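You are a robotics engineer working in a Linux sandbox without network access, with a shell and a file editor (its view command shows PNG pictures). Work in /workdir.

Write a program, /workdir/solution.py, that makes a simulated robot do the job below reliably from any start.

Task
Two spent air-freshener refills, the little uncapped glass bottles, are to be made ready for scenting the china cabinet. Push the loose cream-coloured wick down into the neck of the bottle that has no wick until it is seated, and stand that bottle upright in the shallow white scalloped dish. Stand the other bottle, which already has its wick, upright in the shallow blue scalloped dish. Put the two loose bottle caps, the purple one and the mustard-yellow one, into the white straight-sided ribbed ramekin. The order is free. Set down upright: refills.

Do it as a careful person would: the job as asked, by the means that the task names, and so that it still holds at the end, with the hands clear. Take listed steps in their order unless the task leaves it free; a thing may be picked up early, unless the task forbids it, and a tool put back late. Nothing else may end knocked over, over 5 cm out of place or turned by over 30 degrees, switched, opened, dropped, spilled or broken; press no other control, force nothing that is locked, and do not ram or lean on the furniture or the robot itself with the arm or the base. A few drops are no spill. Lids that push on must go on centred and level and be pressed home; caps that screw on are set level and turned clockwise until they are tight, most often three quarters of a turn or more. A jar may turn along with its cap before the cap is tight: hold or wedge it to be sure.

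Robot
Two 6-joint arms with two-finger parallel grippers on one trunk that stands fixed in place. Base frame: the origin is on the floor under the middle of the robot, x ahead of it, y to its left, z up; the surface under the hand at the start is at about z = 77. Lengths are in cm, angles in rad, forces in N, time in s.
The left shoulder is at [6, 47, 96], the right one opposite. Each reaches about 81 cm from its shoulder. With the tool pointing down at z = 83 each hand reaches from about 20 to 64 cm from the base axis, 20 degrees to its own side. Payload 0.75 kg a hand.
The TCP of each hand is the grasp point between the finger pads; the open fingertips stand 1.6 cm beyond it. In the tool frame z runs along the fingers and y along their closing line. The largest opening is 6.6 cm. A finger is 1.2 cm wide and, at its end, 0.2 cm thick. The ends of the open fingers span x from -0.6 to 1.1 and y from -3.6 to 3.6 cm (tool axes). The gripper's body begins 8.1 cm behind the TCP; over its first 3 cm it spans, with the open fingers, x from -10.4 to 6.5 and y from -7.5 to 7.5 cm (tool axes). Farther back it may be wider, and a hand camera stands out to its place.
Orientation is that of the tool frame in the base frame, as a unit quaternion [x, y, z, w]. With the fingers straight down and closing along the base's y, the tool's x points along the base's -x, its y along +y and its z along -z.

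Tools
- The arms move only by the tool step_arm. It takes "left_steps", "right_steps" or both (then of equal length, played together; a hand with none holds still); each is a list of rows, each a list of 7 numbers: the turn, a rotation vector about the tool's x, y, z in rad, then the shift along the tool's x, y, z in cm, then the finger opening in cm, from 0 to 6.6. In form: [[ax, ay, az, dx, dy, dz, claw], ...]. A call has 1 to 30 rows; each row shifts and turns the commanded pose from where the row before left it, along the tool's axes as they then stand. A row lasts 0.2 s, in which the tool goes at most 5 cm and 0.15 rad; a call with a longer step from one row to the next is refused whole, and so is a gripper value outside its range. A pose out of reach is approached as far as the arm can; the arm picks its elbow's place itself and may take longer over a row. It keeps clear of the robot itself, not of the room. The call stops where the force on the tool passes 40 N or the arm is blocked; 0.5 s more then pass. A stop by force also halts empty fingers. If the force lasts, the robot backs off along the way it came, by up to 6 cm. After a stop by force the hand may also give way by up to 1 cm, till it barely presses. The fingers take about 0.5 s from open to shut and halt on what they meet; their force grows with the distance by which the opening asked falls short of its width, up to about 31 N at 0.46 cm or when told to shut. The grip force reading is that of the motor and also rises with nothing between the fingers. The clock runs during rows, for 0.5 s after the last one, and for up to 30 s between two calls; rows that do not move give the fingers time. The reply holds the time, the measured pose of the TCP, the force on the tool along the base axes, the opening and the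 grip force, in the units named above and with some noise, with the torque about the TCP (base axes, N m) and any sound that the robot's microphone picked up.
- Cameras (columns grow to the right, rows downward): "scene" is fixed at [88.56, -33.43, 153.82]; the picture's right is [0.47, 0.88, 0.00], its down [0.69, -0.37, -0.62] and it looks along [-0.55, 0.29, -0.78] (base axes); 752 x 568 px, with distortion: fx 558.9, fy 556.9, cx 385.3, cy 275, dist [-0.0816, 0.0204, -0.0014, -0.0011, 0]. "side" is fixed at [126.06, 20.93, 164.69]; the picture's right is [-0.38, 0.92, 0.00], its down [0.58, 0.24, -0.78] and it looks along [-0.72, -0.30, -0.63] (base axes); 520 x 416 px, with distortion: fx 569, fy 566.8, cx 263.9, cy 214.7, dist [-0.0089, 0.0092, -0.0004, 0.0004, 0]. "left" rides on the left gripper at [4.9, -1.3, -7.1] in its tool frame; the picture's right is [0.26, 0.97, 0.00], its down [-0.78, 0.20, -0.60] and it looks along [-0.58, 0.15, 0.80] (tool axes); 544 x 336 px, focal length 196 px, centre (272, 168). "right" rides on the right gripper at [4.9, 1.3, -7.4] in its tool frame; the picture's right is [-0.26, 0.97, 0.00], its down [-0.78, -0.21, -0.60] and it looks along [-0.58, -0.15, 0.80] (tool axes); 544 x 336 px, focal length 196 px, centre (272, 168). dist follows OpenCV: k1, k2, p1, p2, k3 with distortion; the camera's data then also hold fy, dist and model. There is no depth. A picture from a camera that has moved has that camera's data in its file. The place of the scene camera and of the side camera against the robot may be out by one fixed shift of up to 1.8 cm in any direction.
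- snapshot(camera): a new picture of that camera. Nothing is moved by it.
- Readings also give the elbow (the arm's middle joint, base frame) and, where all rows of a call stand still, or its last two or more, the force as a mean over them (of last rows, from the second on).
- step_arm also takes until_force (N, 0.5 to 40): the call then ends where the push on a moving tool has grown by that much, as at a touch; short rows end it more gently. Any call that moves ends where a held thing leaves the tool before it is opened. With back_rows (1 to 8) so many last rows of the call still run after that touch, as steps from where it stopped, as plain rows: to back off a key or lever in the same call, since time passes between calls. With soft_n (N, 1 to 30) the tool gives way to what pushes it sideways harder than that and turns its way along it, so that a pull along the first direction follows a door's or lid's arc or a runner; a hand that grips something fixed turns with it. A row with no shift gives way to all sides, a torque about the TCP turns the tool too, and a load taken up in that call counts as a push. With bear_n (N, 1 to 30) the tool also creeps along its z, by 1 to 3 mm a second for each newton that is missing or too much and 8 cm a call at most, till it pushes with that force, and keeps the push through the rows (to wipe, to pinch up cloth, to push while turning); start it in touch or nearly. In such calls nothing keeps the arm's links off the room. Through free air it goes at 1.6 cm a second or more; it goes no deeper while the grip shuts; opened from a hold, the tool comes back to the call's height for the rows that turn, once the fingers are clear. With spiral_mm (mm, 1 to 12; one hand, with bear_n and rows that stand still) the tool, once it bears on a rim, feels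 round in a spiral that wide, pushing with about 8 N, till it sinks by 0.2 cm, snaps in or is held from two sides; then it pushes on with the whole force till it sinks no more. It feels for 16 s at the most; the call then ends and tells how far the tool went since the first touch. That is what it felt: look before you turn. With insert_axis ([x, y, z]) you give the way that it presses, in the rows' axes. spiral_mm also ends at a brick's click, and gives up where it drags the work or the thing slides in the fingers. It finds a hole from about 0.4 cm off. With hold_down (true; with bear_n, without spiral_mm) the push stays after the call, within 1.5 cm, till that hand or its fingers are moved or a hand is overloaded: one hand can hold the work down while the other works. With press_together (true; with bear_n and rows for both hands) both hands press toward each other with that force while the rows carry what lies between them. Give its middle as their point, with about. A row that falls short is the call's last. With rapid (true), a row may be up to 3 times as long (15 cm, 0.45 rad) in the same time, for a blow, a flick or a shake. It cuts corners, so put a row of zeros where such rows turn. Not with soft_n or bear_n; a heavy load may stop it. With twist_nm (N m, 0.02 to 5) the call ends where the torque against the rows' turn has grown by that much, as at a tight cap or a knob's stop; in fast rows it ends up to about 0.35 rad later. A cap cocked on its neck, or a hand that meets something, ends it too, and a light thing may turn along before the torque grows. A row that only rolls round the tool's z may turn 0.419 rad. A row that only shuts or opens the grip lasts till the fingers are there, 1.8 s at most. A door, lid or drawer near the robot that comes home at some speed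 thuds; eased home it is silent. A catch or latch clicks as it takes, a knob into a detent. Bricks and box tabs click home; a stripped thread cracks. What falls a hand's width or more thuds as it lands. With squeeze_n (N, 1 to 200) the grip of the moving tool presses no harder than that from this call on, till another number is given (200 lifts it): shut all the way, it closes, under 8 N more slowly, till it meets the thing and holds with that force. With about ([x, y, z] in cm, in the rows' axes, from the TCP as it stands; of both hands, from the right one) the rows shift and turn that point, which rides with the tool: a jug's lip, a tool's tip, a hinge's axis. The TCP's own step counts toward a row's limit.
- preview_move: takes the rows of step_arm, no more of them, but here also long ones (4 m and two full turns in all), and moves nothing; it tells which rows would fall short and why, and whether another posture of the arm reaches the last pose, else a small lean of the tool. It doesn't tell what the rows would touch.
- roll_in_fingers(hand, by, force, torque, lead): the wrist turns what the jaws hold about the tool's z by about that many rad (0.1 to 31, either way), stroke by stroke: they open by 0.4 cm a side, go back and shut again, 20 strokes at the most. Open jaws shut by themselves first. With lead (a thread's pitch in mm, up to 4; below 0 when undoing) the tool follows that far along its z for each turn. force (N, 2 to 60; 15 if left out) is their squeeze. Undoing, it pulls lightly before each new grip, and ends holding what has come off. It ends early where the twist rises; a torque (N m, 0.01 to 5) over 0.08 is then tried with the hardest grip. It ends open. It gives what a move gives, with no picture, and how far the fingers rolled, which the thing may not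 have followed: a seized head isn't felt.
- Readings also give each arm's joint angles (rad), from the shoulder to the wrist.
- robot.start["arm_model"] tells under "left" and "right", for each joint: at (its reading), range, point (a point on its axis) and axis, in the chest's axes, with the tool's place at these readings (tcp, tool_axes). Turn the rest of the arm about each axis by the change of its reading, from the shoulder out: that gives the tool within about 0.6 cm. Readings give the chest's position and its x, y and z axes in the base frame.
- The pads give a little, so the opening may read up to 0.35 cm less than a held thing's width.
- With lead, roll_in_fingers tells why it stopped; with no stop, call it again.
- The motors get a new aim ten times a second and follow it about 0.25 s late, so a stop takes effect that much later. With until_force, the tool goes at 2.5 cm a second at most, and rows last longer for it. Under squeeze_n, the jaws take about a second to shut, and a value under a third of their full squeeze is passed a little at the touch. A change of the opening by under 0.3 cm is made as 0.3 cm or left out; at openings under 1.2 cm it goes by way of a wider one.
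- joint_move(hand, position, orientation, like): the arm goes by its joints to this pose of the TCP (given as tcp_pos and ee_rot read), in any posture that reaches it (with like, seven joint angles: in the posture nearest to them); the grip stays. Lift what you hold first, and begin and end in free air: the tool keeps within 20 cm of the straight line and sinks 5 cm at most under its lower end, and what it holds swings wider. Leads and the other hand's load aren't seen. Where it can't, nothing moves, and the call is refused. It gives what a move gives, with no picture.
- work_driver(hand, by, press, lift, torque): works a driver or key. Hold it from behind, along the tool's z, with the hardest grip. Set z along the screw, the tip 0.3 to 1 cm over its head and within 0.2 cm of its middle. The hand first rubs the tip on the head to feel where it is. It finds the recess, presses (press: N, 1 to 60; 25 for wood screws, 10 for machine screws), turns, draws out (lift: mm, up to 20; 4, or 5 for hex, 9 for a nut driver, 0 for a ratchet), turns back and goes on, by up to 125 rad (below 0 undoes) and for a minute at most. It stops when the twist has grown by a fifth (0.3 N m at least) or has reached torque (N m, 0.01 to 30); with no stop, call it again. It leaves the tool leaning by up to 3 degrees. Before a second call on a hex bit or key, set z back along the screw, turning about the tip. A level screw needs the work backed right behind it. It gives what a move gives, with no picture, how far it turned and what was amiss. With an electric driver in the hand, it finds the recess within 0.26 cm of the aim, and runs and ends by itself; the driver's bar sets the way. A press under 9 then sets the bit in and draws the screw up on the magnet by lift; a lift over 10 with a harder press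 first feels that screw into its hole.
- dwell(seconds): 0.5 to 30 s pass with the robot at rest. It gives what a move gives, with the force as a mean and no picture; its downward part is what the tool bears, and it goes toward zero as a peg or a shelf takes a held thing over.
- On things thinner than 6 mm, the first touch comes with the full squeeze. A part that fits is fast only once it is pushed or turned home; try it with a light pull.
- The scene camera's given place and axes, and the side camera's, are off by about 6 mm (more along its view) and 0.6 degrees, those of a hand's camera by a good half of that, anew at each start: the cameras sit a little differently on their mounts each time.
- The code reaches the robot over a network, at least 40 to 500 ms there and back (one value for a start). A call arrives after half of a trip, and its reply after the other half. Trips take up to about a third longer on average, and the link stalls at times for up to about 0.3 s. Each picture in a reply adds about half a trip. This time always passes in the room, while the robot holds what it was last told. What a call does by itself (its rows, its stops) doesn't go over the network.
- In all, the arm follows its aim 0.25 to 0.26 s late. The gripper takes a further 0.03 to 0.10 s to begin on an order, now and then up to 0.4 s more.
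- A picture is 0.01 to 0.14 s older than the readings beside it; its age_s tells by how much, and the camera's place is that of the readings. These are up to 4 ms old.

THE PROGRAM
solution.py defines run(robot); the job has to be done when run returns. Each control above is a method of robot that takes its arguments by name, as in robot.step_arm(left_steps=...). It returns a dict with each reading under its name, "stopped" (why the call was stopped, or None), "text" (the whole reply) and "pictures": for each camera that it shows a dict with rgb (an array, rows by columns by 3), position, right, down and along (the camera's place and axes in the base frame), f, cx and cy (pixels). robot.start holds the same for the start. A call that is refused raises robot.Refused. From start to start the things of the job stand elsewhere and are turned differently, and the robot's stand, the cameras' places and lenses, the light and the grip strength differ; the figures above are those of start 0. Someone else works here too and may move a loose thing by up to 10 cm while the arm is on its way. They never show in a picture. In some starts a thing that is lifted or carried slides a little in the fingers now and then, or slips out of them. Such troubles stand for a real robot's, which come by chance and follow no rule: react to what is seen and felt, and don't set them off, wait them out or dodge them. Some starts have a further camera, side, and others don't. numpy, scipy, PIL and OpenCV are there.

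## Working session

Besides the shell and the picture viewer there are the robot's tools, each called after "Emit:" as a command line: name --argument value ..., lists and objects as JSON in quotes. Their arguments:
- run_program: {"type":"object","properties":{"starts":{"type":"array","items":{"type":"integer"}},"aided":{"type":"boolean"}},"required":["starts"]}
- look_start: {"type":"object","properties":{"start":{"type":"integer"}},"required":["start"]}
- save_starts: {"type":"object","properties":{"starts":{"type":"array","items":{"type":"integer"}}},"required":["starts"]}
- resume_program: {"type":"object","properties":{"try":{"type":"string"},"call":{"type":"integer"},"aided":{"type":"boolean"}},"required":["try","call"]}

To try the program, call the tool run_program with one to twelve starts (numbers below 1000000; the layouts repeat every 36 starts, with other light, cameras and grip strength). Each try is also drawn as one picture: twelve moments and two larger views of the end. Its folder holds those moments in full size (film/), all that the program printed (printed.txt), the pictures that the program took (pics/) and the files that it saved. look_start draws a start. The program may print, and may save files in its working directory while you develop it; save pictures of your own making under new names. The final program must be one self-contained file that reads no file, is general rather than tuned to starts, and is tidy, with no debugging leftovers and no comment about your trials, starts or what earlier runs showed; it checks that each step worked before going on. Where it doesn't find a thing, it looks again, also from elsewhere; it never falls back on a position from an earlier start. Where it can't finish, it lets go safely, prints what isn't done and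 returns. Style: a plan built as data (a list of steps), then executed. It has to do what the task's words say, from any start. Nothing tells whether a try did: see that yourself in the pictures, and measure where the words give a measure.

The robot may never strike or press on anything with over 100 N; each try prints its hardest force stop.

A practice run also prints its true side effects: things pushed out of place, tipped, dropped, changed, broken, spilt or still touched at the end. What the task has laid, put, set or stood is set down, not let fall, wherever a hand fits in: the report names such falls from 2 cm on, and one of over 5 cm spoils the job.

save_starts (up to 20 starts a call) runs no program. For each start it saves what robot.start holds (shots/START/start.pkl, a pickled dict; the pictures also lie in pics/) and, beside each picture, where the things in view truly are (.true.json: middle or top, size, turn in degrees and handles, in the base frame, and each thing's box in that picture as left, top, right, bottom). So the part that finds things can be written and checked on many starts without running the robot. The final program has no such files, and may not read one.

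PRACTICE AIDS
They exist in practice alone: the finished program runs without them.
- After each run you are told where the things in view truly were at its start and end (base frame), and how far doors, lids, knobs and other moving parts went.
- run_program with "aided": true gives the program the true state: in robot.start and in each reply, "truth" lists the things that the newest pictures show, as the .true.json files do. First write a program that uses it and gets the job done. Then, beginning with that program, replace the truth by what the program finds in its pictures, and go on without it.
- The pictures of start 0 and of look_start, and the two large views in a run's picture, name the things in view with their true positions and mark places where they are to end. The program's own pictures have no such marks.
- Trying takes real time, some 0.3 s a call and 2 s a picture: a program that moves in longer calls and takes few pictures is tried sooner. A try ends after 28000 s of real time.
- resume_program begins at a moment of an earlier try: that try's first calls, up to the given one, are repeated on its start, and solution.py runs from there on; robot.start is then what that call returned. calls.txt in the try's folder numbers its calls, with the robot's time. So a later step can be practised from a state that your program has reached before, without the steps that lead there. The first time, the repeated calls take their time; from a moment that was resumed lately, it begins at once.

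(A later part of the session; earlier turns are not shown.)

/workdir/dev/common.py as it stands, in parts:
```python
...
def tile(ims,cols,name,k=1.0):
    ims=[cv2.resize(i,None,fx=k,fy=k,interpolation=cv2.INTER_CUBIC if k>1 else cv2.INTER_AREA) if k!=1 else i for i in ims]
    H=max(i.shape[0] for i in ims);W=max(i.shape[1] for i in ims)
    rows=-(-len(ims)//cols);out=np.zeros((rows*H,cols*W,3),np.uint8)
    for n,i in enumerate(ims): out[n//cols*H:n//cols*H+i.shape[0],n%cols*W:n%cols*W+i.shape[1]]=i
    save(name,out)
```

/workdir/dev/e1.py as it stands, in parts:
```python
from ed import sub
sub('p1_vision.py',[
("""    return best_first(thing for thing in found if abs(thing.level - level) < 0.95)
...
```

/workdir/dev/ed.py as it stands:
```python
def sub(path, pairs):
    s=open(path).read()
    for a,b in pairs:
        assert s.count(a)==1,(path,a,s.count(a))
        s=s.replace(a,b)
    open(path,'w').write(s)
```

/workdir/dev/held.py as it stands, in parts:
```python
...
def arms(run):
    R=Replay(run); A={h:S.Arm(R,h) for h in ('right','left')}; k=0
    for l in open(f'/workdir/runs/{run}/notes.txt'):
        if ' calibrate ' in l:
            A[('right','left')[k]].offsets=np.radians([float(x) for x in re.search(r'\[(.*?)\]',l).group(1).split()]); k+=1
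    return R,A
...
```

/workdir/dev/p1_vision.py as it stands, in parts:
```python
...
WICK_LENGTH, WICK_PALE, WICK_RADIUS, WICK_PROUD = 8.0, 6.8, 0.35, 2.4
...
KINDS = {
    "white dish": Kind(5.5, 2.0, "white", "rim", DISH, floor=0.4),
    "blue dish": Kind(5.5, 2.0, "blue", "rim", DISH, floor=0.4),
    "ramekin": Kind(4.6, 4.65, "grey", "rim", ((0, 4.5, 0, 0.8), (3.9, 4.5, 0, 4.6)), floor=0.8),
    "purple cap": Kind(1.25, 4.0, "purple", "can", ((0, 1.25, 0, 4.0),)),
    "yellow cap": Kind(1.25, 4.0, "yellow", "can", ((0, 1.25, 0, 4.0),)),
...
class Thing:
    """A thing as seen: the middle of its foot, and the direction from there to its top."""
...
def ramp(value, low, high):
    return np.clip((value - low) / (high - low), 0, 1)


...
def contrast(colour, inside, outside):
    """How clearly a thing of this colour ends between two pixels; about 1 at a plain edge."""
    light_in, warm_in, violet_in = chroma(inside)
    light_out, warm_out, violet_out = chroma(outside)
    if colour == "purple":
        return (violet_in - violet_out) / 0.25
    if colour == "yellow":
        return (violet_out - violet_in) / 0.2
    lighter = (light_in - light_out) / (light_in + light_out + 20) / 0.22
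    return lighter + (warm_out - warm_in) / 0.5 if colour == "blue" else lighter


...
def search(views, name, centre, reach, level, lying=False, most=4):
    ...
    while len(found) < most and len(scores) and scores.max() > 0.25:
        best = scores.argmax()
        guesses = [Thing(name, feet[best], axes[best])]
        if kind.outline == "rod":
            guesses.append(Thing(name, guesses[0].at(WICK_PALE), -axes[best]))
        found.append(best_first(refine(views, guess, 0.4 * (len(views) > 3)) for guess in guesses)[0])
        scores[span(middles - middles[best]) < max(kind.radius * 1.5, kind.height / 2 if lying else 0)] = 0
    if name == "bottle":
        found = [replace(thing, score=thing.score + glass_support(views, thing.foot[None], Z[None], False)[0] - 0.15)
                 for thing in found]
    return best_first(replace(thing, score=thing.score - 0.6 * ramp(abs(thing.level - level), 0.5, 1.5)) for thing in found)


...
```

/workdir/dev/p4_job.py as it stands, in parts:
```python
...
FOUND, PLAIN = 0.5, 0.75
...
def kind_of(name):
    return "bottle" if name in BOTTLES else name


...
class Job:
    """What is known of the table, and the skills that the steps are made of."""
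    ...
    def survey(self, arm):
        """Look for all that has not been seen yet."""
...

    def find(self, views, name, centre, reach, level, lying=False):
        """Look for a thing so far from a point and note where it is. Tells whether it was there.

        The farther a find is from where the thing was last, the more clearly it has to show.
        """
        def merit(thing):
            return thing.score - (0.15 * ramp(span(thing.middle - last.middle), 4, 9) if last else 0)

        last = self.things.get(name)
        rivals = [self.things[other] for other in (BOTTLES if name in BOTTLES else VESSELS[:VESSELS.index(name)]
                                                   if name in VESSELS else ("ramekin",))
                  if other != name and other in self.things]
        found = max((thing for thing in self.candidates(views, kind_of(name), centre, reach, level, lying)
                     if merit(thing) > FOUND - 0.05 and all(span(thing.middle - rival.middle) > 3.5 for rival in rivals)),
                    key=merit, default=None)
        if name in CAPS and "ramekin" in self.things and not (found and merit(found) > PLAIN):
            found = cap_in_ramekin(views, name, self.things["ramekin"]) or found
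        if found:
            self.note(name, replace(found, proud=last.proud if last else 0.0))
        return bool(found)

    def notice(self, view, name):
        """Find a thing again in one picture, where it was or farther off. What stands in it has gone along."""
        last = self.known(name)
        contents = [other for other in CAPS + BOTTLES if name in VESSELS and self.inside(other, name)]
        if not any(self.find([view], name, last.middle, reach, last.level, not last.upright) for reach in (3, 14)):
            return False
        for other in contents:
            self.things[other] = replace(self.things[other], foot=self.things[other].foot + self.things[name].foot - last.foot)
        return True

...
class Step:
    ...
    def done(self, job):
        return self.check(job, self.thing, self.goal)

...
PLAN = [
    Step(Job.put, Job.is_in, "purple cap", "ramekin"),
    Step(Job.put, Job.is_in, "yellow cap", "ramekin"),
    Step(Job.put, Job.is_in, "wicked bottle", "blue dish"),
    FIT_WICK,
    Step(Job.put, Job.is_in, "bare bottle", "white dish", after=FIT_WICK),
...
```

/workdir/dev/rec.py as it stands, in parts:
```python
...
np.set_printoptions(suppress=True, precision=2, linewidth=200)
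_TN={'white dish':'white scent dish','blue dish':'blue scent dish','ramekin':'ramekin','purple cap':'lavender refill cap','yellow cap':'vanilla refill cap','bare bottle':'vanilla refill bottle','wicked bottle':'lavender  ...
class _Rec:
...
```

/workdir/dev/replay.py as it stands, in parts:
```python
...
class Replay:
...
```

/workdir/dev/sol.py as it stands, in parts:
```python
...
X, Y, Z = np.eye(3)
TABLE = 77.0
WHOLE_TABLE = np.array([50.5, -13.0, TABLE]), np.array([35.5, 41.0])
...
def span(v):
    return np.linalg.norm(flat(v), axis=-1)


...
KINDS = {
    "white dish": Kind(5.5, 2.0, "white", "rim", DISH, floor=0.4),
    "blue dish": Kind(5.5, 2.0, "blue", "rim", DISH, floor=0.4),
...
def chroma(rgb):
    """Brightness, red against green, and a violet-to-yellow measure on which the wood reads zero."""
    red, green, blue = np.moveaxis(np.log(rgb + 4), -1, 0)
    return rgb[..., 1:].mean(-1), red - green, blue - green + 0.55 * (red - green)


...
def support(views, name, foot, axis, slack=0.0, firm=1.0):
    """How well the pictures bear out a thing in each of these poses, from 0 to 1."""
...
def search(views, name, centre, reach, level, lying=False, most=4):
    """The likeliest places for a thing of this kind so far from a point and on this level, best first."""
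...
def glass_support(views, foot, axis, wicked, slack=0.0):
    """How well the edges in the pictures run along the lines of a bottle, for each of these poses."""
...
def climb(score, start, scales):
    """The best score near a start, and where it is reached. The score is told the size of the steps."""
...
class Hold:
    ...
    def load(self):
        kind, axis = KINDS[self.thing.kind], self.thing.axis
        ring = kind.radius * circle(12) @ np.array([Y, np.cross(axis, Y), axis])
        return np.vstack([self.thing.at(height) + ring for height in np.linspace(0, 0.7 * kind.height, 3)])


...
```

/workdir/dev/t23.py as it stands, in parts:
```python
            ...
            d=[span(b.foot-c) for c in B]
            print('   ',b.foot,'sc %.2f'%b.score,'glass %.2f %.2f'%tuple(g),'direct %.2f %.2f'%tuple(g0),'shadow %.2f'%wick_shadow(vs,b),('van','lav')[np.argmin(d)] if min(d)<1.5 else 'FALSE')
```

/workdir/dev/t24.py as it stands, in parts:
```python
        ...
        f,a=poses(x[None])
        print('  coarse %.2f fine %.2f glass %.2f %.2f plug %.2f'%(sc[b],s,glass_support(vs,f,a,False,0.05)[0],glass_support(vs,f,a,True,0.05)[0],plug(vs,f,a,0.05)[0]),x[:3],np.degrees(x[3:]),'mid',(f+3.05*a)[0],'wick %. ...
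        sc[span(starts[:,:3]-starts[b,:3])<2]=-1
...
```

```bash
cd /workdir/dev; cat > t33.py <<'EOF'
"""true and best false scores for the vessels, with and without a colour term"""
import sol as S
from sol import *
import pickle,glob,sys
np.set_printoptions(suppress=True,precision=2,linewidth=200)
TN={'white dish':'white scent dish','ramekin':'ramekin'}
old=S.contrast
def mk(k):
    def c(colour,inside,outside):
        if colour in('white','grey'):
            li,wi,vi=chroma(inside); lo,wo,vo=chroma(outside)
            return (li-lo)/(li+lo+20)/0.22+k*(np.hypot(wo,vo)-np.hypot(wi,vi))
        return old(colour,inside,outside)
    return c
fs=sorted(glob.glob('/tmp/tr_*right.pkl'))+sorted(glob.glob('/tmp/tour_01[24]*.pkl'))
fs=[f for f in fs if not any(s in f for s in('24_609','24_713','24_817','21_368','21_487','21_590','23_204','23_271'))]
for f in fs[int(sys.argv[1])::2]:
    V,T=pickle.load(open(f,'rb')); out=f[5:-4].ljust(26)
    for n in TN:
        out+=' | '
        for k in (0,2,4):
            S.contrast=mk(k); F=search(V,n,*WHOLE_TABLE,TABLE)
            c=np.array(T[TN[n]]['centre']); oth=[np.array(T[x]['centre']) for x in('white scent dish','blue scent dish','ramekin')]
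            tr=[t for t in F if span(t.foot-c)<3]; fa=[t for t in F if span(t.foot-c)>=3]
            out+=' %.2f/%.2f%s'%(tr[0].score if tr else 0,fa[0].score if fa else 0,'v' if fa and min(span(fa[0].foot-o) for o in oth)<3.5 else ' ')
    print(out,flush=True)
EOF
(python t33.py 0 > /tmp/r0.txt 2>&1 &) ; python t33.py 1 > /tmp/r1.txt 2>&1; sleep 30; cat /tmp/r0.txt /tmp/r1.txt | sort
```

```text
tour_012_start1            |  0.82/0.57  0.83/0.56  0.83/0.55  |  0.89/0.47  0.90/0.49  0.90/0.51 
tour_012_start10           |  0.95/0.58  0.95/0.58  0.95/0.59  |  0.87/0.42  0.87/0.43  0.88/0.45 
tour_012_start11           |  0.72/0.44v 0.72/0.45v 0.72/0.45v |  0.65/0.36  0.75/0.38  0.83/0.37 
tour_012_start12           |  0.81/0.52  0.81/0.52  0.81/0.53  |  0.93/0.54  0.93/0.55  0.93/0.57 
tour_012_start33           |  0.83/0.52  0.84/0.52  0.85/0.52  |  0.76/0.30  0.83/0.36  0.87/0.39 
tour_012_start9            |  0.72/0.51  0.72/0.52  0.72/0.55  |  0.73/0.38  0.80/0.38  0.80/0.38 
tour_014_start13           |  0.98/0.54  0.99/0.54  0.99/0.55  |  0.81/0.35  0.88/0.34  0.90/0.32 
tour_014_start15           |  0.84/0.42v 0.84/0.43v 0.84/0.44v |  0.83/0.41  0.84/0.43  0.83/0.52 
tour_014_start16           |  0.95/0.60  0.95/0.60  0.95/0.60  |  0.92/0.39  0.92/0.41  0.92/0.44 
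tour_014_start17           |  0.78/0.52  0.79/0.53  0.80/0.54  |  0.93/0.37  0.94/0.37  0.95/0.37 
tour_014_start18           |  0.95/0.55  0.95/0.54  0.95/0.53  |  0.87/0.51  0.90/0.53  0.91/0.54 
tour_014_start8            |  0.77/0.49  0.77/0.49  0.77/0.49  |  0.89/0.40  0.90/0.48  0.91/0.50 
tr_018_start19_444_right   |  0.87/0.58  0.87/0.58  0.87/0.57  |  0.88/0.47  0.89/0.50  0.90/0.51 
tr_018_start19_49_right    |  0.91/0.58  0.92/0.56  0.92/0.56  |  0.92/0.51  0.93/0.53  0.93/0.54 
tr_018_start21_254_right   |  0.52/0.26  0.53/0.27  0.52/0.28  |  0.55/0.00  0.63/0.00  0.64/0.00 
tr_018_start21_49_right    |  0.85/0.53  0.85/0.52  0.85/0.53  |  0.78/0.37  0.87/0.39  0.87/0.40 
tr_018_start22_244_right   |  0.95/0.50  0.95/0.48  0.95/0.47  |  0.77/0.34  0.82/0.35  0.82/0.33 
tr_018_start22_494_right   |  0.91/0.53  0.91/0.53  0.91/0.51  |  0.78/0.40  0.83/0.41  0.82/0.41 
tr_018_start22_49_right    |  0.94/0.54  0.94/0.54  0.94/0.53  |  0.86/0.42  0.87/0.43  0.86/0.44 
tr_018_start23_49_right    |  0.95/0.54  0.95/0.54  0.95/0.54  |  0.86/0.36  0.87/0.35  0.88/0.35 
tr_018_start23_759_right   |  0.88/0.51  0.88/0.51  0.88/0.51  |  0.73/0.37  0.80/0.37  0.83/0.37 
tr_018_start24_49_right    |  0.88/0.38v 0.89/0.42v 0.89/0.45v |  0.72/0.44  0.81/0.44  0.85/0.44 
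tr_018_start24_506_right   |  0.84/0.35  0.84/0.43v 0.84/0.41  |  0.54/0.37  0.60/0.38  0.67/0.44 
tr_018_start24_921_right   |  0.84/0.37  0.84/0.39v 0.83/0.38  |  0.57/0.35  0.61/0.36  0.67/0.43 
tr_018_start26_367_right   |  0.73/0.53  0.73/0.53  0.75/0.53  |  0.84/0.43  0.85/0.46  0.85/0.47 
tr_018_start26_49_right    |  0.85/0.49  0.86/0.49  0.87/0.48  |  0.80/0.49  0.82/0.51  0.82/0.52 
tr_018_start27_49_right    |  0.93/0.48v 0.93/0.50v 0.93/0.53v |  0.69/0.26  0.79/0.30v 0.84/0.31v
tr_018_start27_529_right   |  0.88/0.43  0.88/0.45  0.87/0.49  |  0.72/0.34  0.80/0.38  0.85/0.40 
tr_018_start28_388_right   |  0.91/0.47  0.92/0.47  0.92/0.51  |  0.83/0.45  0.85/0.47  0.86/0.48 
tr_018_start28_49_right    |  0.94/0.48  0.95/0.48  0.95/0.48  |  0.86/0.35  0.87/0.37  0.87/0.39 
```

```bash
cd /workdir/dev; cat > e2.py <<'EOF'
from ed import sub
sub('p1_vision.py',[
("""    return lighter + (warm_out - warm_in) / 0.5 if colour == "blue" else lighter
""","""    if colour == "grey":
        return lighter + (np.hypot(warm_out, violet_out) - np.hypot(warm_in, violet_in)) / 0.3
    return lighter + (warm_out - warm_in) / 0.5 if colour == "blue" else lighter
"""),
])
EOF
python e2.py; cat p1_vision.py p2_arm.py p3_plan.py p4_job.py > sol.py
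cat > t34.py <<'EOF'
"""the last survey on cached tours, given the true last places"""
from sol import *
from replay import Replay
import pickle,glob,time,sys
np.set_printoptions(suppress=True,precision=2,linewidth=200)
TN={'white dish':'white scent dish','blue dish':'blue scent dish','ramekin':'ramekin','purple cap':'lavender refill cap','yellow cap':'vanilla refill cap','bare bottle':'vanilla refill bottle','wicked bottle':'lavender refill bottle'}
R=Replay('014_start8')
for f in [f'/tmp/tr_018_start{s}.pkl' for s in '24_506_right 24_556_left 24_609_right 24_921_right 19_444_right 22_494_right 23_759_right 26_367_right 27_529_right 28_388_right'.split()][int(sys.argv[1])::2]:
    V,T=pickle.load(open(f,'rb')); job=Job(R); job.tour=lambda arm:V; job.unseen=set(TN); job.seated=True
    for n in TN:
        k=kind_of(n); job.things[n]=Thing(k,np.array(T[TN[n]]['centre'])-Z*KINDS[k].height/2,Z,1,WICK_PROUD*(k=='bottle'))
    t=time.time(); job.survey(job.arms[0])
    off={n:job.things[n].middle-T[TN[n]]['centre'] for n in job.things}; m=np.median(list(off.values()),0)
    print(f[8:-4],job.unseen or '',m,' '.join('%s %.2f/%.1f'%(''.join(w[:2] for w in n.split()),job.things[n].score,np.linalg.norm(off[n]-m)) for n in off),[s.done(job) for s in PLAN],'%.0fs'%(time.time()-t))
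EOF
(python t34.py 0 > /tmp/r0.txt 2>&1 &) ; python t34.py 1 > /tmp/r1.txt 2>&1; sleep 10; cat /tmp/r0.txt /tmp/r1.txt
```

```text
018_start24_506_right  [ 0.24 -0.32  0.02] whdi 0.84/0.2 bldi 1.00/0.2 ra 0.65/0.3 puca 0.75/0.7 yeca 0.59/0.3 babo 0.79/0.1 wibo 1.05/0.2 [True, True, np.True_, True, np.True_] 19s
018_start24_609_right  [ 0.19 -0.34  0.04] whdi 0.84/0.2 bldi 0.99/0.2 ra 0.67/0.4 puca 0.70/0.2 yeca 0.55/0.6 babo 0.80/0.1 wibo 1.02/0.3 [True, True, np.True_, True, np.True_] 19s
018_start19_444_right  [-0.16  0.41 -0.03] whdi 0.87/0.1 bldi 0.99/0.2 ra 0.90/0.0 puca 0.61/0.2 yeca 0.71/0.1 babo 0.59/0.2 wibo 0.55/0.3 [True, True, np.True_, True, np.True_] 17s
018_start23_759_right  [ 2.05 -0.88  0.06] whdi 0.88/0.3 bldi 0.99/0.3 ra 0.83/0.3 puca 0.80/0.3 yeca 0.56/0.2 babo 0.78/0.2 wibo 0.85/0.3 [True, True, np.True_, True, np.True_] 19s
018_start27_529_right  [-1.4   0.53 -0.04] whdi 0.88/0.0 bldi 0.95/0.2 ra 0.84/0.3 puca 0.83/0.1 yeca 0.51/0.2 babo 0.80/0.2 wibo 0.88/0.2 [True, True, np.True_, True, np.True_] 21s
018_start24_556_left  [-1.77 -2.6  -0.18] whdi 0.96/0.9 bldi 0.99/1.1 ra 0.77/0.3 puca 0.57/0.3 yeca 0.72/0.3 babo 0.75/0.7 wibo 0.58/1.0 [True, True, np.True_, True, np.True_] 21s
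018_start24_921_right  [ 0.23 -0.35  0.03] whdi 0.84/0.2 bldi 1.00/0.2 ra 0.65/0.1 puca 0.76/0.2 yeca 0.56/0.2 babo 0.82/0.1 wibo 0.99/0.3 [True, True, np.True_, True, np.True_] 18s
018_start22_494_right  [0.06 0.   0.03] whdi 0.91/0.1 bldi 0.99/0.1 ra 0.83/0.0 puca 0.41/0.5 yeca 0.73/0.1 babo 0.85/0.1 wibo 0.50/0.7 [True, True, np.True_, True, np.True_] 17s
018_start26_367_right  [ 0.24  1.61 -0.04] whdi 0.73/0.5 bldi 0.97/0.6 ra 0.85/0.1 puca 0.48/0.1 yeca 0.65/0.2 babo 0.59/0.6 wibo 0.81/0.5 [True, True, np.True_, True, np.True_] 20s
018_start28_388_right  [-1.54  1.22  0.01] whdi 0.91/0.2 bldi 0.98/0.6 ra 0.86/0.0 puca 0.45/0.3 yeca 0.65/0.2 babo 0.77/0.2 wibo 0.85/0.5 [True, True, np.True_, True, np.True_] 18s
```

```bash
cd /workdir/dev; cat > t35.py <<'EOF'
from sol import *
import pickle,glob,time,sys
np.set_printoptions(suppress=True,precision=2,linewidth=200)
for f in [f'/tmp/tr_018_start{s}.pkl' for s in '24_506_right 24_556_left 19_444_right 22_494_right 23_759_right 26_367_right 27_529_right 28_388_right 22_244_right 19_49_right'.split()][int(sys.argv[1])::2]:
    V,T=pickle.load(open(f,'rb')); print(f)
    B=[np.array(T[n]['centre']) for n in('vanilla refill bottle','lavender refill bottle')]
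    found=search(V,'bottle',*WHOLE_TABLE,TABLE,most=6)
    for n in ('white scent dish','blue scent dish'):
        found+=search(V,'bottle',np.array(T[n]['centre']),4,TABLE+.4,most=2)
    for b in found:
        g=[climb(lambda x,s:glass_support(V,b.foot+x,np.tile(Z,(len(x),1)),w,s),np.zeros(3),np.ones(3)*.5) for w in(False,True)]
        g0=[glass_support(V,b.foot[None],Z[None],w)[0] for w in (False,True)]
        d=[span(b.foot-c) for c in B]
        print('   ',b.foot,'sc %.2f collar %.2f'%(b.score,support(V,'bottle',b.foot[None],Z[None],firm=1.5)[0]),'glass %.2f %.2f'%(g[0][0],g[1][0]),g[1][1],'direct %.2f %.2f'%tuple(g0),('van','lav')[np.argmin(d)] if min(d)<3 else 'FALSE')
    for c in B: print('   fallen',[(t.middle,round(t.score,2)) for t in search(V,'bottle',c,16,TABLE,True,2)])
EOF
(python t35.py 0 > /tmp/r0.txt 2>&1 &) ; python t35.py 1 > /tmp/r1.txt 2>&1; sleep 10; cat /tmp/r0.txt /tmp/r1.txt
```

```text
/tmp/tr_018_start24_506_right.pkl
    [40.25  6.84 77.54] sc 1.02 collar 0.91 glass 0.31 0.26 [0.   0.   0.08] direct 0.29 0.26 lav
    [ 65.9  -16.72  77.38] sc 0.79 collar 0.68 glass 0.27 0.25 [ 0.1   0.05 -0.08] direct 0.26 0.25 van
    [61.02 11.63 76.54] sc 0.30 collar 0.30 glass 0.15 0.05 [-0.23 -0.13  0.23] direct 0.14 0.05 FALSE
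    [53.46 23.36 76.96] sc 0.28 collar 0.39 glass 0.09 0.07 [0.48 0.   0.05] direct 0.05 0.05 FALSE
    [ 65.89 -16.72  77.4 ] sc 0.79 collar 0.68 glass 0.27 0.25 [ 0.13  0.05 -0.13] direct 0.26 0.25 van
    [40.24  6.81 77.58] sc 1.05 collar 0.91 glass 0.31 0.26 [0.   0.03 0.08] direct 0.29 0.26 lav
   fallen [(array([84.61,  1.3 , 79.56]), 0.31), (array([ 63.58, -19.73,  79.14]), 0.31)]
   fallen [(array([37.18,  4.41, 79.05]), 0.34), (array([33.8 , 10.75, 79.05]), 0.29)]
/tmp/tr_018_start19_444_right.pkl
    [ 66.09 -25.62  77.3 ] sc 0.59 collar 0.53 glass 0.21 0.20 [-0.12  0.05  0.03] direct 0.21 0.19 van
    [36.52 11.26 76.91] sc 0.54 collar 0.43 glass 0.27 0.19 [-0.03  0.1  -0.1 ] direct 0.27 0.19 lav
    [ 53.52 -52.92  76.58] sc 0.19 collar 0.30 glass 0.06 0.05 [-0.23 -0.25  0.4 ] direct 0.04 0.02 FALSE
    [48.31 -6.21 76.5 ] sc 0.19 collar 0.34 glass 0.03 0.01 [ 0.1  -0.12 -0.05] direct -0.00 -0.00 FALSE
    [ 21.92 -43.4   76.47] sc 0.18 collar 0.28 glass 0.07 0.06 [-0.2   0.38 -0.2 ] direct 0.06 0.05 FALSE
    [ 66.06 -25.62  77.33] sc 0.59 collar 0.53 glass 0.21 0.20 [-0.1   0.05  0.  ] direct 0.21 0.19 van
    [36.58 10.81 77.37] sc 0.55 collar 0.43 glass 0.28 0.19 [-0.08  0.45 -0.43] direct 0.27 0.18 lav
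   fallen [(array([ 76.33, -41.39,  79.56]), 0.37), (array([ 76.74, -30.27,  79.56]), 0.36)]
   fallen [(array([32.94,  9.92, 78.98]), 0.4), (array([49.65, -3.15, 78.98]), 0.25)]
/tmp/tr_018_start23_759_right.pkl
    [38.69 -4.06 77.52] sc 0.84 collar 0.70 glass 0.32 0.31 [ 0.    0.   -0.08] direct 0.31 0.31 lav
    [ 59.17 -15.26  77.41] sc 0.78 collar 0.67 glass 0.27 0.26 [-0.08 -0.03  0.13] direct 0.26 0.26 van
    [53.74 19.99 77.13] sc 0.27 collar 0.38 glass 0.05 0.07 [-0.05 -0.05 -0.4 ] direct 0.04 0.05 FALSE
    [63.75 20.01 76.97] sc 0.22 collar 0.33 glass 0.07 0.04 [-0.35 -0.43 -0.33] direct 0.04 0.02 FALSE
    [ 59.17 -15.26  77.41] sc 0.78 collar 0.67 glass 0.27 0.26 [-0.08 -0.03  0.13] direct 0.26 0.26 van
    [38.68 -4.07 77.57] sc 0.85 collar 0.69 glass 0.32 0.31 [ 0.    0.   -0.12] direct 0.31 0.31 lav
   fallen [(array([ 57.9 , -18.9 ,  79.05]), 0.31), (array([67.35, -9.07, 79.05]), 0.28)]
   fallen [(array([ 56.44, -18.13,  79.05]), 0.36), (array([ 57.65, -18.96,  79.52]), 0.33)]
/tmp/tr_018_start27_529_right.pkl
    [34.13  8.76 77.33] sc 0.88 collar 0.74 glass 0.31 0.30 [ 0.   -0.1   0.18] direct 0.29 0.30 lav
    [60.58 -9.73 77.42] sc 0.80 collar 0.68 glass 0.27 0.24 [0.   0.03 0.  ] direct 0.27 0.24 van
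    [54.05 22.47 77.25] sc 0.27 collar 0.35 glass 0.10 0.05 [ 0.6   0.1  -0.15] direct 0.07 0.03 FALSE
    [60.57 -9.73 77.44] sc 0.80 collar 0.68 glass 0.27 0.24 [-0.03  0.    0.  ] direct 0.27 0.24 van
    [34.13  8.7  77.42] sc 0.88 collar 0.74 glass 0.31 0.30 [0.03 0.   0.05] direct 0.29 0.30 lav
   fallen [(array([73.27,  9.15, 79.56]), 0.36), (array([ 59.35, -13.35,  79.19]), 0.3)]
   fallen [(array([33.38,  4.87, 79.56]), 0.37), (array([36.01,  9.99, 79.56]), 0.36)]
/tmp/tr_018_start22_244_right.pkl
    [ 30.2  -36.11  77.02] sc 1.22 collar 0.96 glass 0.42 0.24 [0.08 0.03 0.1 ] direct 0.41 0.24 van
    [39.37 12.63 76.93] sc 0.46 collar 0.40 glass 0.25 0.17 [ 0.1   0.45 -0.35] direct 0.21 0.16 lav
    [51.62 20.58 77.19] sc 0.34 collar 0.44 glass 0.09 0.07 [ 0.15  0.25 -0.68] direct 0.05 0.03 FALSE
    [62.24 20.41 76.9 ] sc 0.22 collar 0.33 glass 0.06 0.02 [-0.28 -0.18 -0.12] direct 0.04 0.01 FALSE
    [ 53.66 -53.3   76.99] sc 0.20 collar 0.34 glass 0.05 0.03 [-0.1  0.   0.1] direct 0.01 0.02 FALSE
    [51.6  -1.4  76.47] sc 0.09 collar 0.26 glass 0.04 0.02 [-0.25 -0.12  0.2 ] direct -0.00 -0.01 FALSE
    [39.38 12.23 77.32] sc 0.46 collar 0.40 glass 0.24 0.17 [ 0.03  0.7  -0.6 ] direct 0.21 0.15 lav
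   fallen [(array([ 37.67, -21.18,  78.98]), 0.28), (array([ 37.6 , -20.75,  78.98]), 0.24)]
   fallen [(array([53.63, 24.06, 79.16]), 0.43), (array([35.63, 15.97, 79.05]), 0.42)]
/tmp/tr_018_start24_556_left.pkl
    [ 63.58 -19.43  76.95] sc 0.75 collar 0.62 glass 0.30 0.27 [-0.48  0.45  0.33] direct 0.28 0.25 FALSE
    [38.2   5.49 77.49] sc 0.58 collar 0.45 glass 0.28 0.29 [-0.1   0.03  0.03] direct 0.27 0.27 lav
    [ 63.48 -19.36  77.  ] sc 0.75 collar 0.62 glass 0.30 0.27 [-0.38  0.38  0.28] direct 0.29 0.25 FALSE
    [38.12  5.52 77.62] sc 0.62 collar 0.48 glass 0.28 0.29 [ 0.   0.  -0.1] direct 0.28 0.29 lav
   fallen [(array([ 59.75, -22.15,  78.98]), 0.37), (array([69.34, -2.65, 78.99]), 0.36)]
   fallen [(array([35.41,  2.8 , 79.05]), 0.31), (array([35.02,  3.37, 79.05]), 0.29)]
/tmp/tr_018_start22_494_right.pkl
    [56.6  -9.89 77.42] sc 0.84 collar 0.74 glass 0.26 0.24 [-0.08 -0.03  0.08] direct 0.25 0.24 van
    [39.38 12.58 76.96] sc 0.50 collar 0.41 glass 0.26 0.19 [ 0.05  0.65 -0.58] direct 0.24 0.17 lav
    [61.8  20.87 76.9 ] sc 0.21 collar 0.32 glass 0.07 0.03 [-0.6  -0.12 -0.4 ] direct 0.04 0.01 FALSE
    [ 53.65 -53.31  77.03] sc 0.18 collar 0.32 glass 0.03 0.04 [-0.2  0.1  0.2] direct 0.01 0.02 FALSE
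    [51.66 -1.8  76.81] sc 0.13 collar 0.28 glass 0.03 0.00 [ 0.08 -0.03 -0.2 ] direct 0.00 -0.00 FALSE
    [56.6  -9.91 77.43] sc 0.84 collar 0.74 glass 0.26 0.24 [-0.08 -0.03  0.08] direct 0.25 0.24 van
    [39.41 12.26 77.27] sc 0.49 collar 0.41 glass 0.27 0.18 [ 0.08  0.45 -0.4 ] direct 0.23 0.17 lav
   fallen [(array([39.3 ,  7.63, 79.02]), 0.35), (array([70.8 ,  9.66, 79.56]), 0.31)]
   fallen [(array([54.35, 23.89, 79.24]), 0.5), (array([35.54, 15.83, 79.05]), 0.43)]
/tmp/tr_018_start26_367_right.pkl
    [33.02  3.09 77.31] sc 0.81 collar 0.65 glass 0.33 0.31 [0.   0.   0.03] direct 0.31 0.30 lav
    [ 64.64 -21.89  77.56] sc 0.56 collar 0.53 glass 0.23 0.20 [ 0.15  0.   -0.1 ] direct 0.22 0.20 van
    [ 80.33 -29.89  77.25] sc 0.22 collar 0.35 glass 0.12 0.05 [ 0.03 -0.53  0.55] direct 0.02 -0.02 FALSE
    [46.23 -3.18 76.66] sc 0.19 collar 0.32 glass 0.04 0.04 [-0.6   0.15 -0.38] direct 0.02 0.01 FALSE
    [ 64.63 -21.9   77.57] sc 0.59 collar 0.53 glass 0.23 0.20 [ 0.18  0.   -0.15] direct 0.22 0.20 van
    [33.03  3.03 77.38] sc 0.80 collar 0.65 glass 0.33 0.31 [ 0.    0.05 -0.03] direct 0.30 0.30 lav
   fallen [(array([ 78.04, -40.11,  79.56]), 0.34), (array([ 79.1 , -39.91,  79.48]), 0.32)]
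   fallen [(array([32.81, -0.78, 79.05]), 0.36), (array([47.57, -0.12, 78.98]), 0.33)]
/tmp/tr_018_start28_388_right.pkl
    [28.51  0.7  77.41] sc 0.85 collar 0.68 glass 0.33 0.31 [0. 0. 0.] direct 0.32 0.31 lav
    [ 56.11 -12.8   77.36] sc 0.77 collar 0.66 glass 0.27 0.25 [ 0.05  0.03 -0.03] direct 0.26 0.25 van
    [ 53.1  -52.33  76.91] sc 0.21 collar 0.34 glass 0.04 0.05 [0.2  0.   0.53] direct 0.01 0.03 FALSE
    [50.14 -4.21 76.46] sc 0.11 collar 0.29 glass 0.01 -0.01 [ 0.    0.15 -0.05] direct -0.01 -0.02 FALSE
    [ 56.11 -12.8   77.37] sc 0.77 collar 0.66 glass 0.27 0.25 [ 0.05  0.03 -0.03] direct 0.26 0.25 van
    [28.53  0.67 77.46] sc 0.85 collar 0.68 glass 0.33 0.31 [-0.03  0.05 -0.1 ] direct 0.31 0.31 lav
   fallen [(array([ 54.6 , -16.15,  79.05]), 0.34), (array([ 52.14, -12.43,  79.05]), 0.31)]
   fallen [(array([27.57, -3.17, 78.98]), 0.3), (array([30.27,  0.78, 78.98]), 0.25)]
/tmp/tr_018_start19_49_right.pkl
    [ 33.64 -37.98  77.16] sc 1.24 collar 0.98 glass 0.41 0.24 [0.03 0.1  0.18] direct 0.41 0.24 van
    [ 40.83 -13.74  77.08] sc 1.07 collar 0.85 glass 0.38 0.35 [-0.03  0.    0.08] direct 0.37 0.34 lav
    [ 21.99 -41.37  76.74] sc 0.25 collar 0.33 glass 0.09 0.07 [0.48 0.15 0.35] direct 0.08 0.05 FALSE
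    [48.39 -5.85 76.71] sc 0.13 collar 0.28 glass 0.02 0.03 [-0.5  -0.65 -0.1 ] direct -0.00 -0.01 FALSE
   fallen [(array([ 20.7 , -47.56,  78.98]), 0.36), (array([ 20.65, -46.45,  78.98]), 0.35)]
   fallen [(array([ 32.39, -20.82,  78.98]), 0.27), (array([ 32.56, -21.14,  78.98]), 0.25)]
```

```bash
cd /workdir/runs; grep "bottle\[.*\]\[" 017_start33/notes.txt 018_start21/notes.txt | cut -c1-170 | head -30; cd ../dev; python - <<'EOF'
from sol import *
import pickle
np.set_printoptions(suppress=True,precision=2,linewidth=200)
for s in '21_254_right 21_303_left 21_368_right 21_416_left 21_487_right'.split():
    V,T=pickle.load(open(f'/tmp/tr_018_start{s}.pkl','rb')); c=np.array(T['lavender refill bottle']['centre'])
    print(s,c,T['lavender refill bottle']['tilt'],T['blue scent dish']['centre'],[(t.middle,round(t.score,2)) for t in search(V,'bottle',c,16,TABLE,True,3)])
EOF
```

```text
017_start33/notes.txt:      wicked bottle: bottle[ 39.51 -12.17  79.83][-0.02 -0.96 -0.28] sc 0.61 proud
017_start33/notes.txt:      bare bottle: bottle[ 48.46 -29.73  79.83][-0.39 -0.88 -0.28] sc 0.64 proud
017_start33/notes.txt:52 notice  -> True wicked bottle: bottle[ 39.66 -12.21  79.83][-0.04 -0.96 -0.28] sc 0.73 proud
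017_start33/notes.txt:140 notice  -> True bare bottle: bottle[ 48.38 -29.71  79.86][-0.38 -0.88 -0.29] sc 0.82 proud
21_254_right [ 46.3 -14.3  78.9] 107 [45.3, -31.2, 96.8] [(array([ 46.92, -15.72,  78.98]), 0.36), (array([61.36,  2.8 , 79.05]), 0.26), (array([ 45.89, -23.02,  79.48]), 0.2)]
21_303_left [ 46.3 -14.3  78.9] 107 [30.2, -45.4, 103.9] [(array([ 46.99, -14.33,  78.98]), 0.56), (array([ 46.78, -17.15,  79.02]), 0.43), (array([ 58.51, -16.19,  79.05]), 0.41)]
21_368_right [ 46.3 -14.3  78.9] 107 [45.3, -31.0, 96.4] [(array([ 46.92, -15.77,  78.98]), 0.33), (array([61.31,  2.74, 79.05]), 0.31), (array([ 45.64, -22.99,  79.56]), 0.2)]
21_416_left [ 46.3 -14.3  78.9] 107 [30.6, -45.4, 103.9] [(array([ 47.  , -14.14,  79.02]), 0.54), (array([ 46.89, -13.71,  79.56]), 0.45), (array([ 58.49, -16.04,  79.14]), 0.39)]
21_487_right [ 46.3 -14.3  78.9] 107 [45.5, -30.6, 96.2] [(array([ 46.87, -15.77,  79.13]), 0.34), (array([64.19,  0.34, 79.1 ]), 0.27), (array([56.94,  0.64, 79.56]), 0.23)]
```

```bash
cd /workdir/dev; cat > e3.py <<'EOF'
from ed import sub
sub('p1_vision.py',[
("""        found = [replace(thing, score=thing.score + glass_support(views, thing.foot[None], Z[None], False)[0] - 0.15)
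                 for thing in found]
""","""        weight = 2 if len(views) > 3 else 1
        found = [replace(thing, score=thing.score + weight * (glass_support(views, thing.foot[None], Z[None], False)[0] - 0.14))
                 for thing in found]
"""),
])
sub('p4_job.py',[
("""    def find(self, views, name, centre, reach, level, lying=False):
""","""    def find(self, views, name, centre, reach, level, lying=False, least=0.45):
"""),
("(0.15 * ramp(span(thing.middle - last.middle), 4, 9) if last else 0)","(0.12 * ramp(span(thing.middle - last.middle), 4, 14) if last else 0)"),
("if merit(thing) > FOUND - 0.05 and all(","if merit(thing) > least and all("),
("""        if not any(self.find([view], name, last.middle, reach, last.level, not last.upright) for reach in (3, 14)):
""","""        if not any(self.find([view], name, last.middle, reach, last.level, not last.upright, least)
                   for reach, least in ((3, 0.45), (14, 0.6))):
"""),
])
EOF
python e3.py; cat p1_vision.py p2_arm.py p3_plan.py p4_job.py > sol.py; ./build.sh p1_vision.py p2_arm.py p3_plan.py p4_job.py rec.py; grep -h "notice  -> True.*bottle\[" /workdir/runs/018*/notes.txt | grep -o "sc [0-9.]*" | sort | uniq -c | head -12;  grep -h "notice  -> True.*\(dish\|ramekin\)\[" /workdir/runs/018*/notes.txt | grep -o "sc [0-9.]*" | sort | uniq -c | head -8; grep -h "notice  -> True.*cap\[" /workdir/runs/018*/notes.txt | grep -o "sc [0-9.]*" | sort | uniq -c | head -8
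```

```text
1873 ../solution.py
      1 sc 0.56
      1 sc 0.63
      2 sc 0.69
      1 sc 0.74
      2 sc 0.78
      2 sc 0.80
      1 sc 0.81
      1 sc 0.82
      1 sc 0.84
      1 sc 0.89
      1 sc 0.92
      1 sc 0.95
      1 sc 0.60
      1 sc 0.65
      1 sc 0.70
      1 sc 0.71
      1 sc 0.74
      1 sc 0.75
      1 sc 0.76
      2 sc 0.79
      1 sc 0.43
      1 sc 0.50
      2 sc 0.52
      2 sc 0.58
      1 sc 0.59
      2 sc 0.62
      1 sc 0.65
      1 sc 0.66
```

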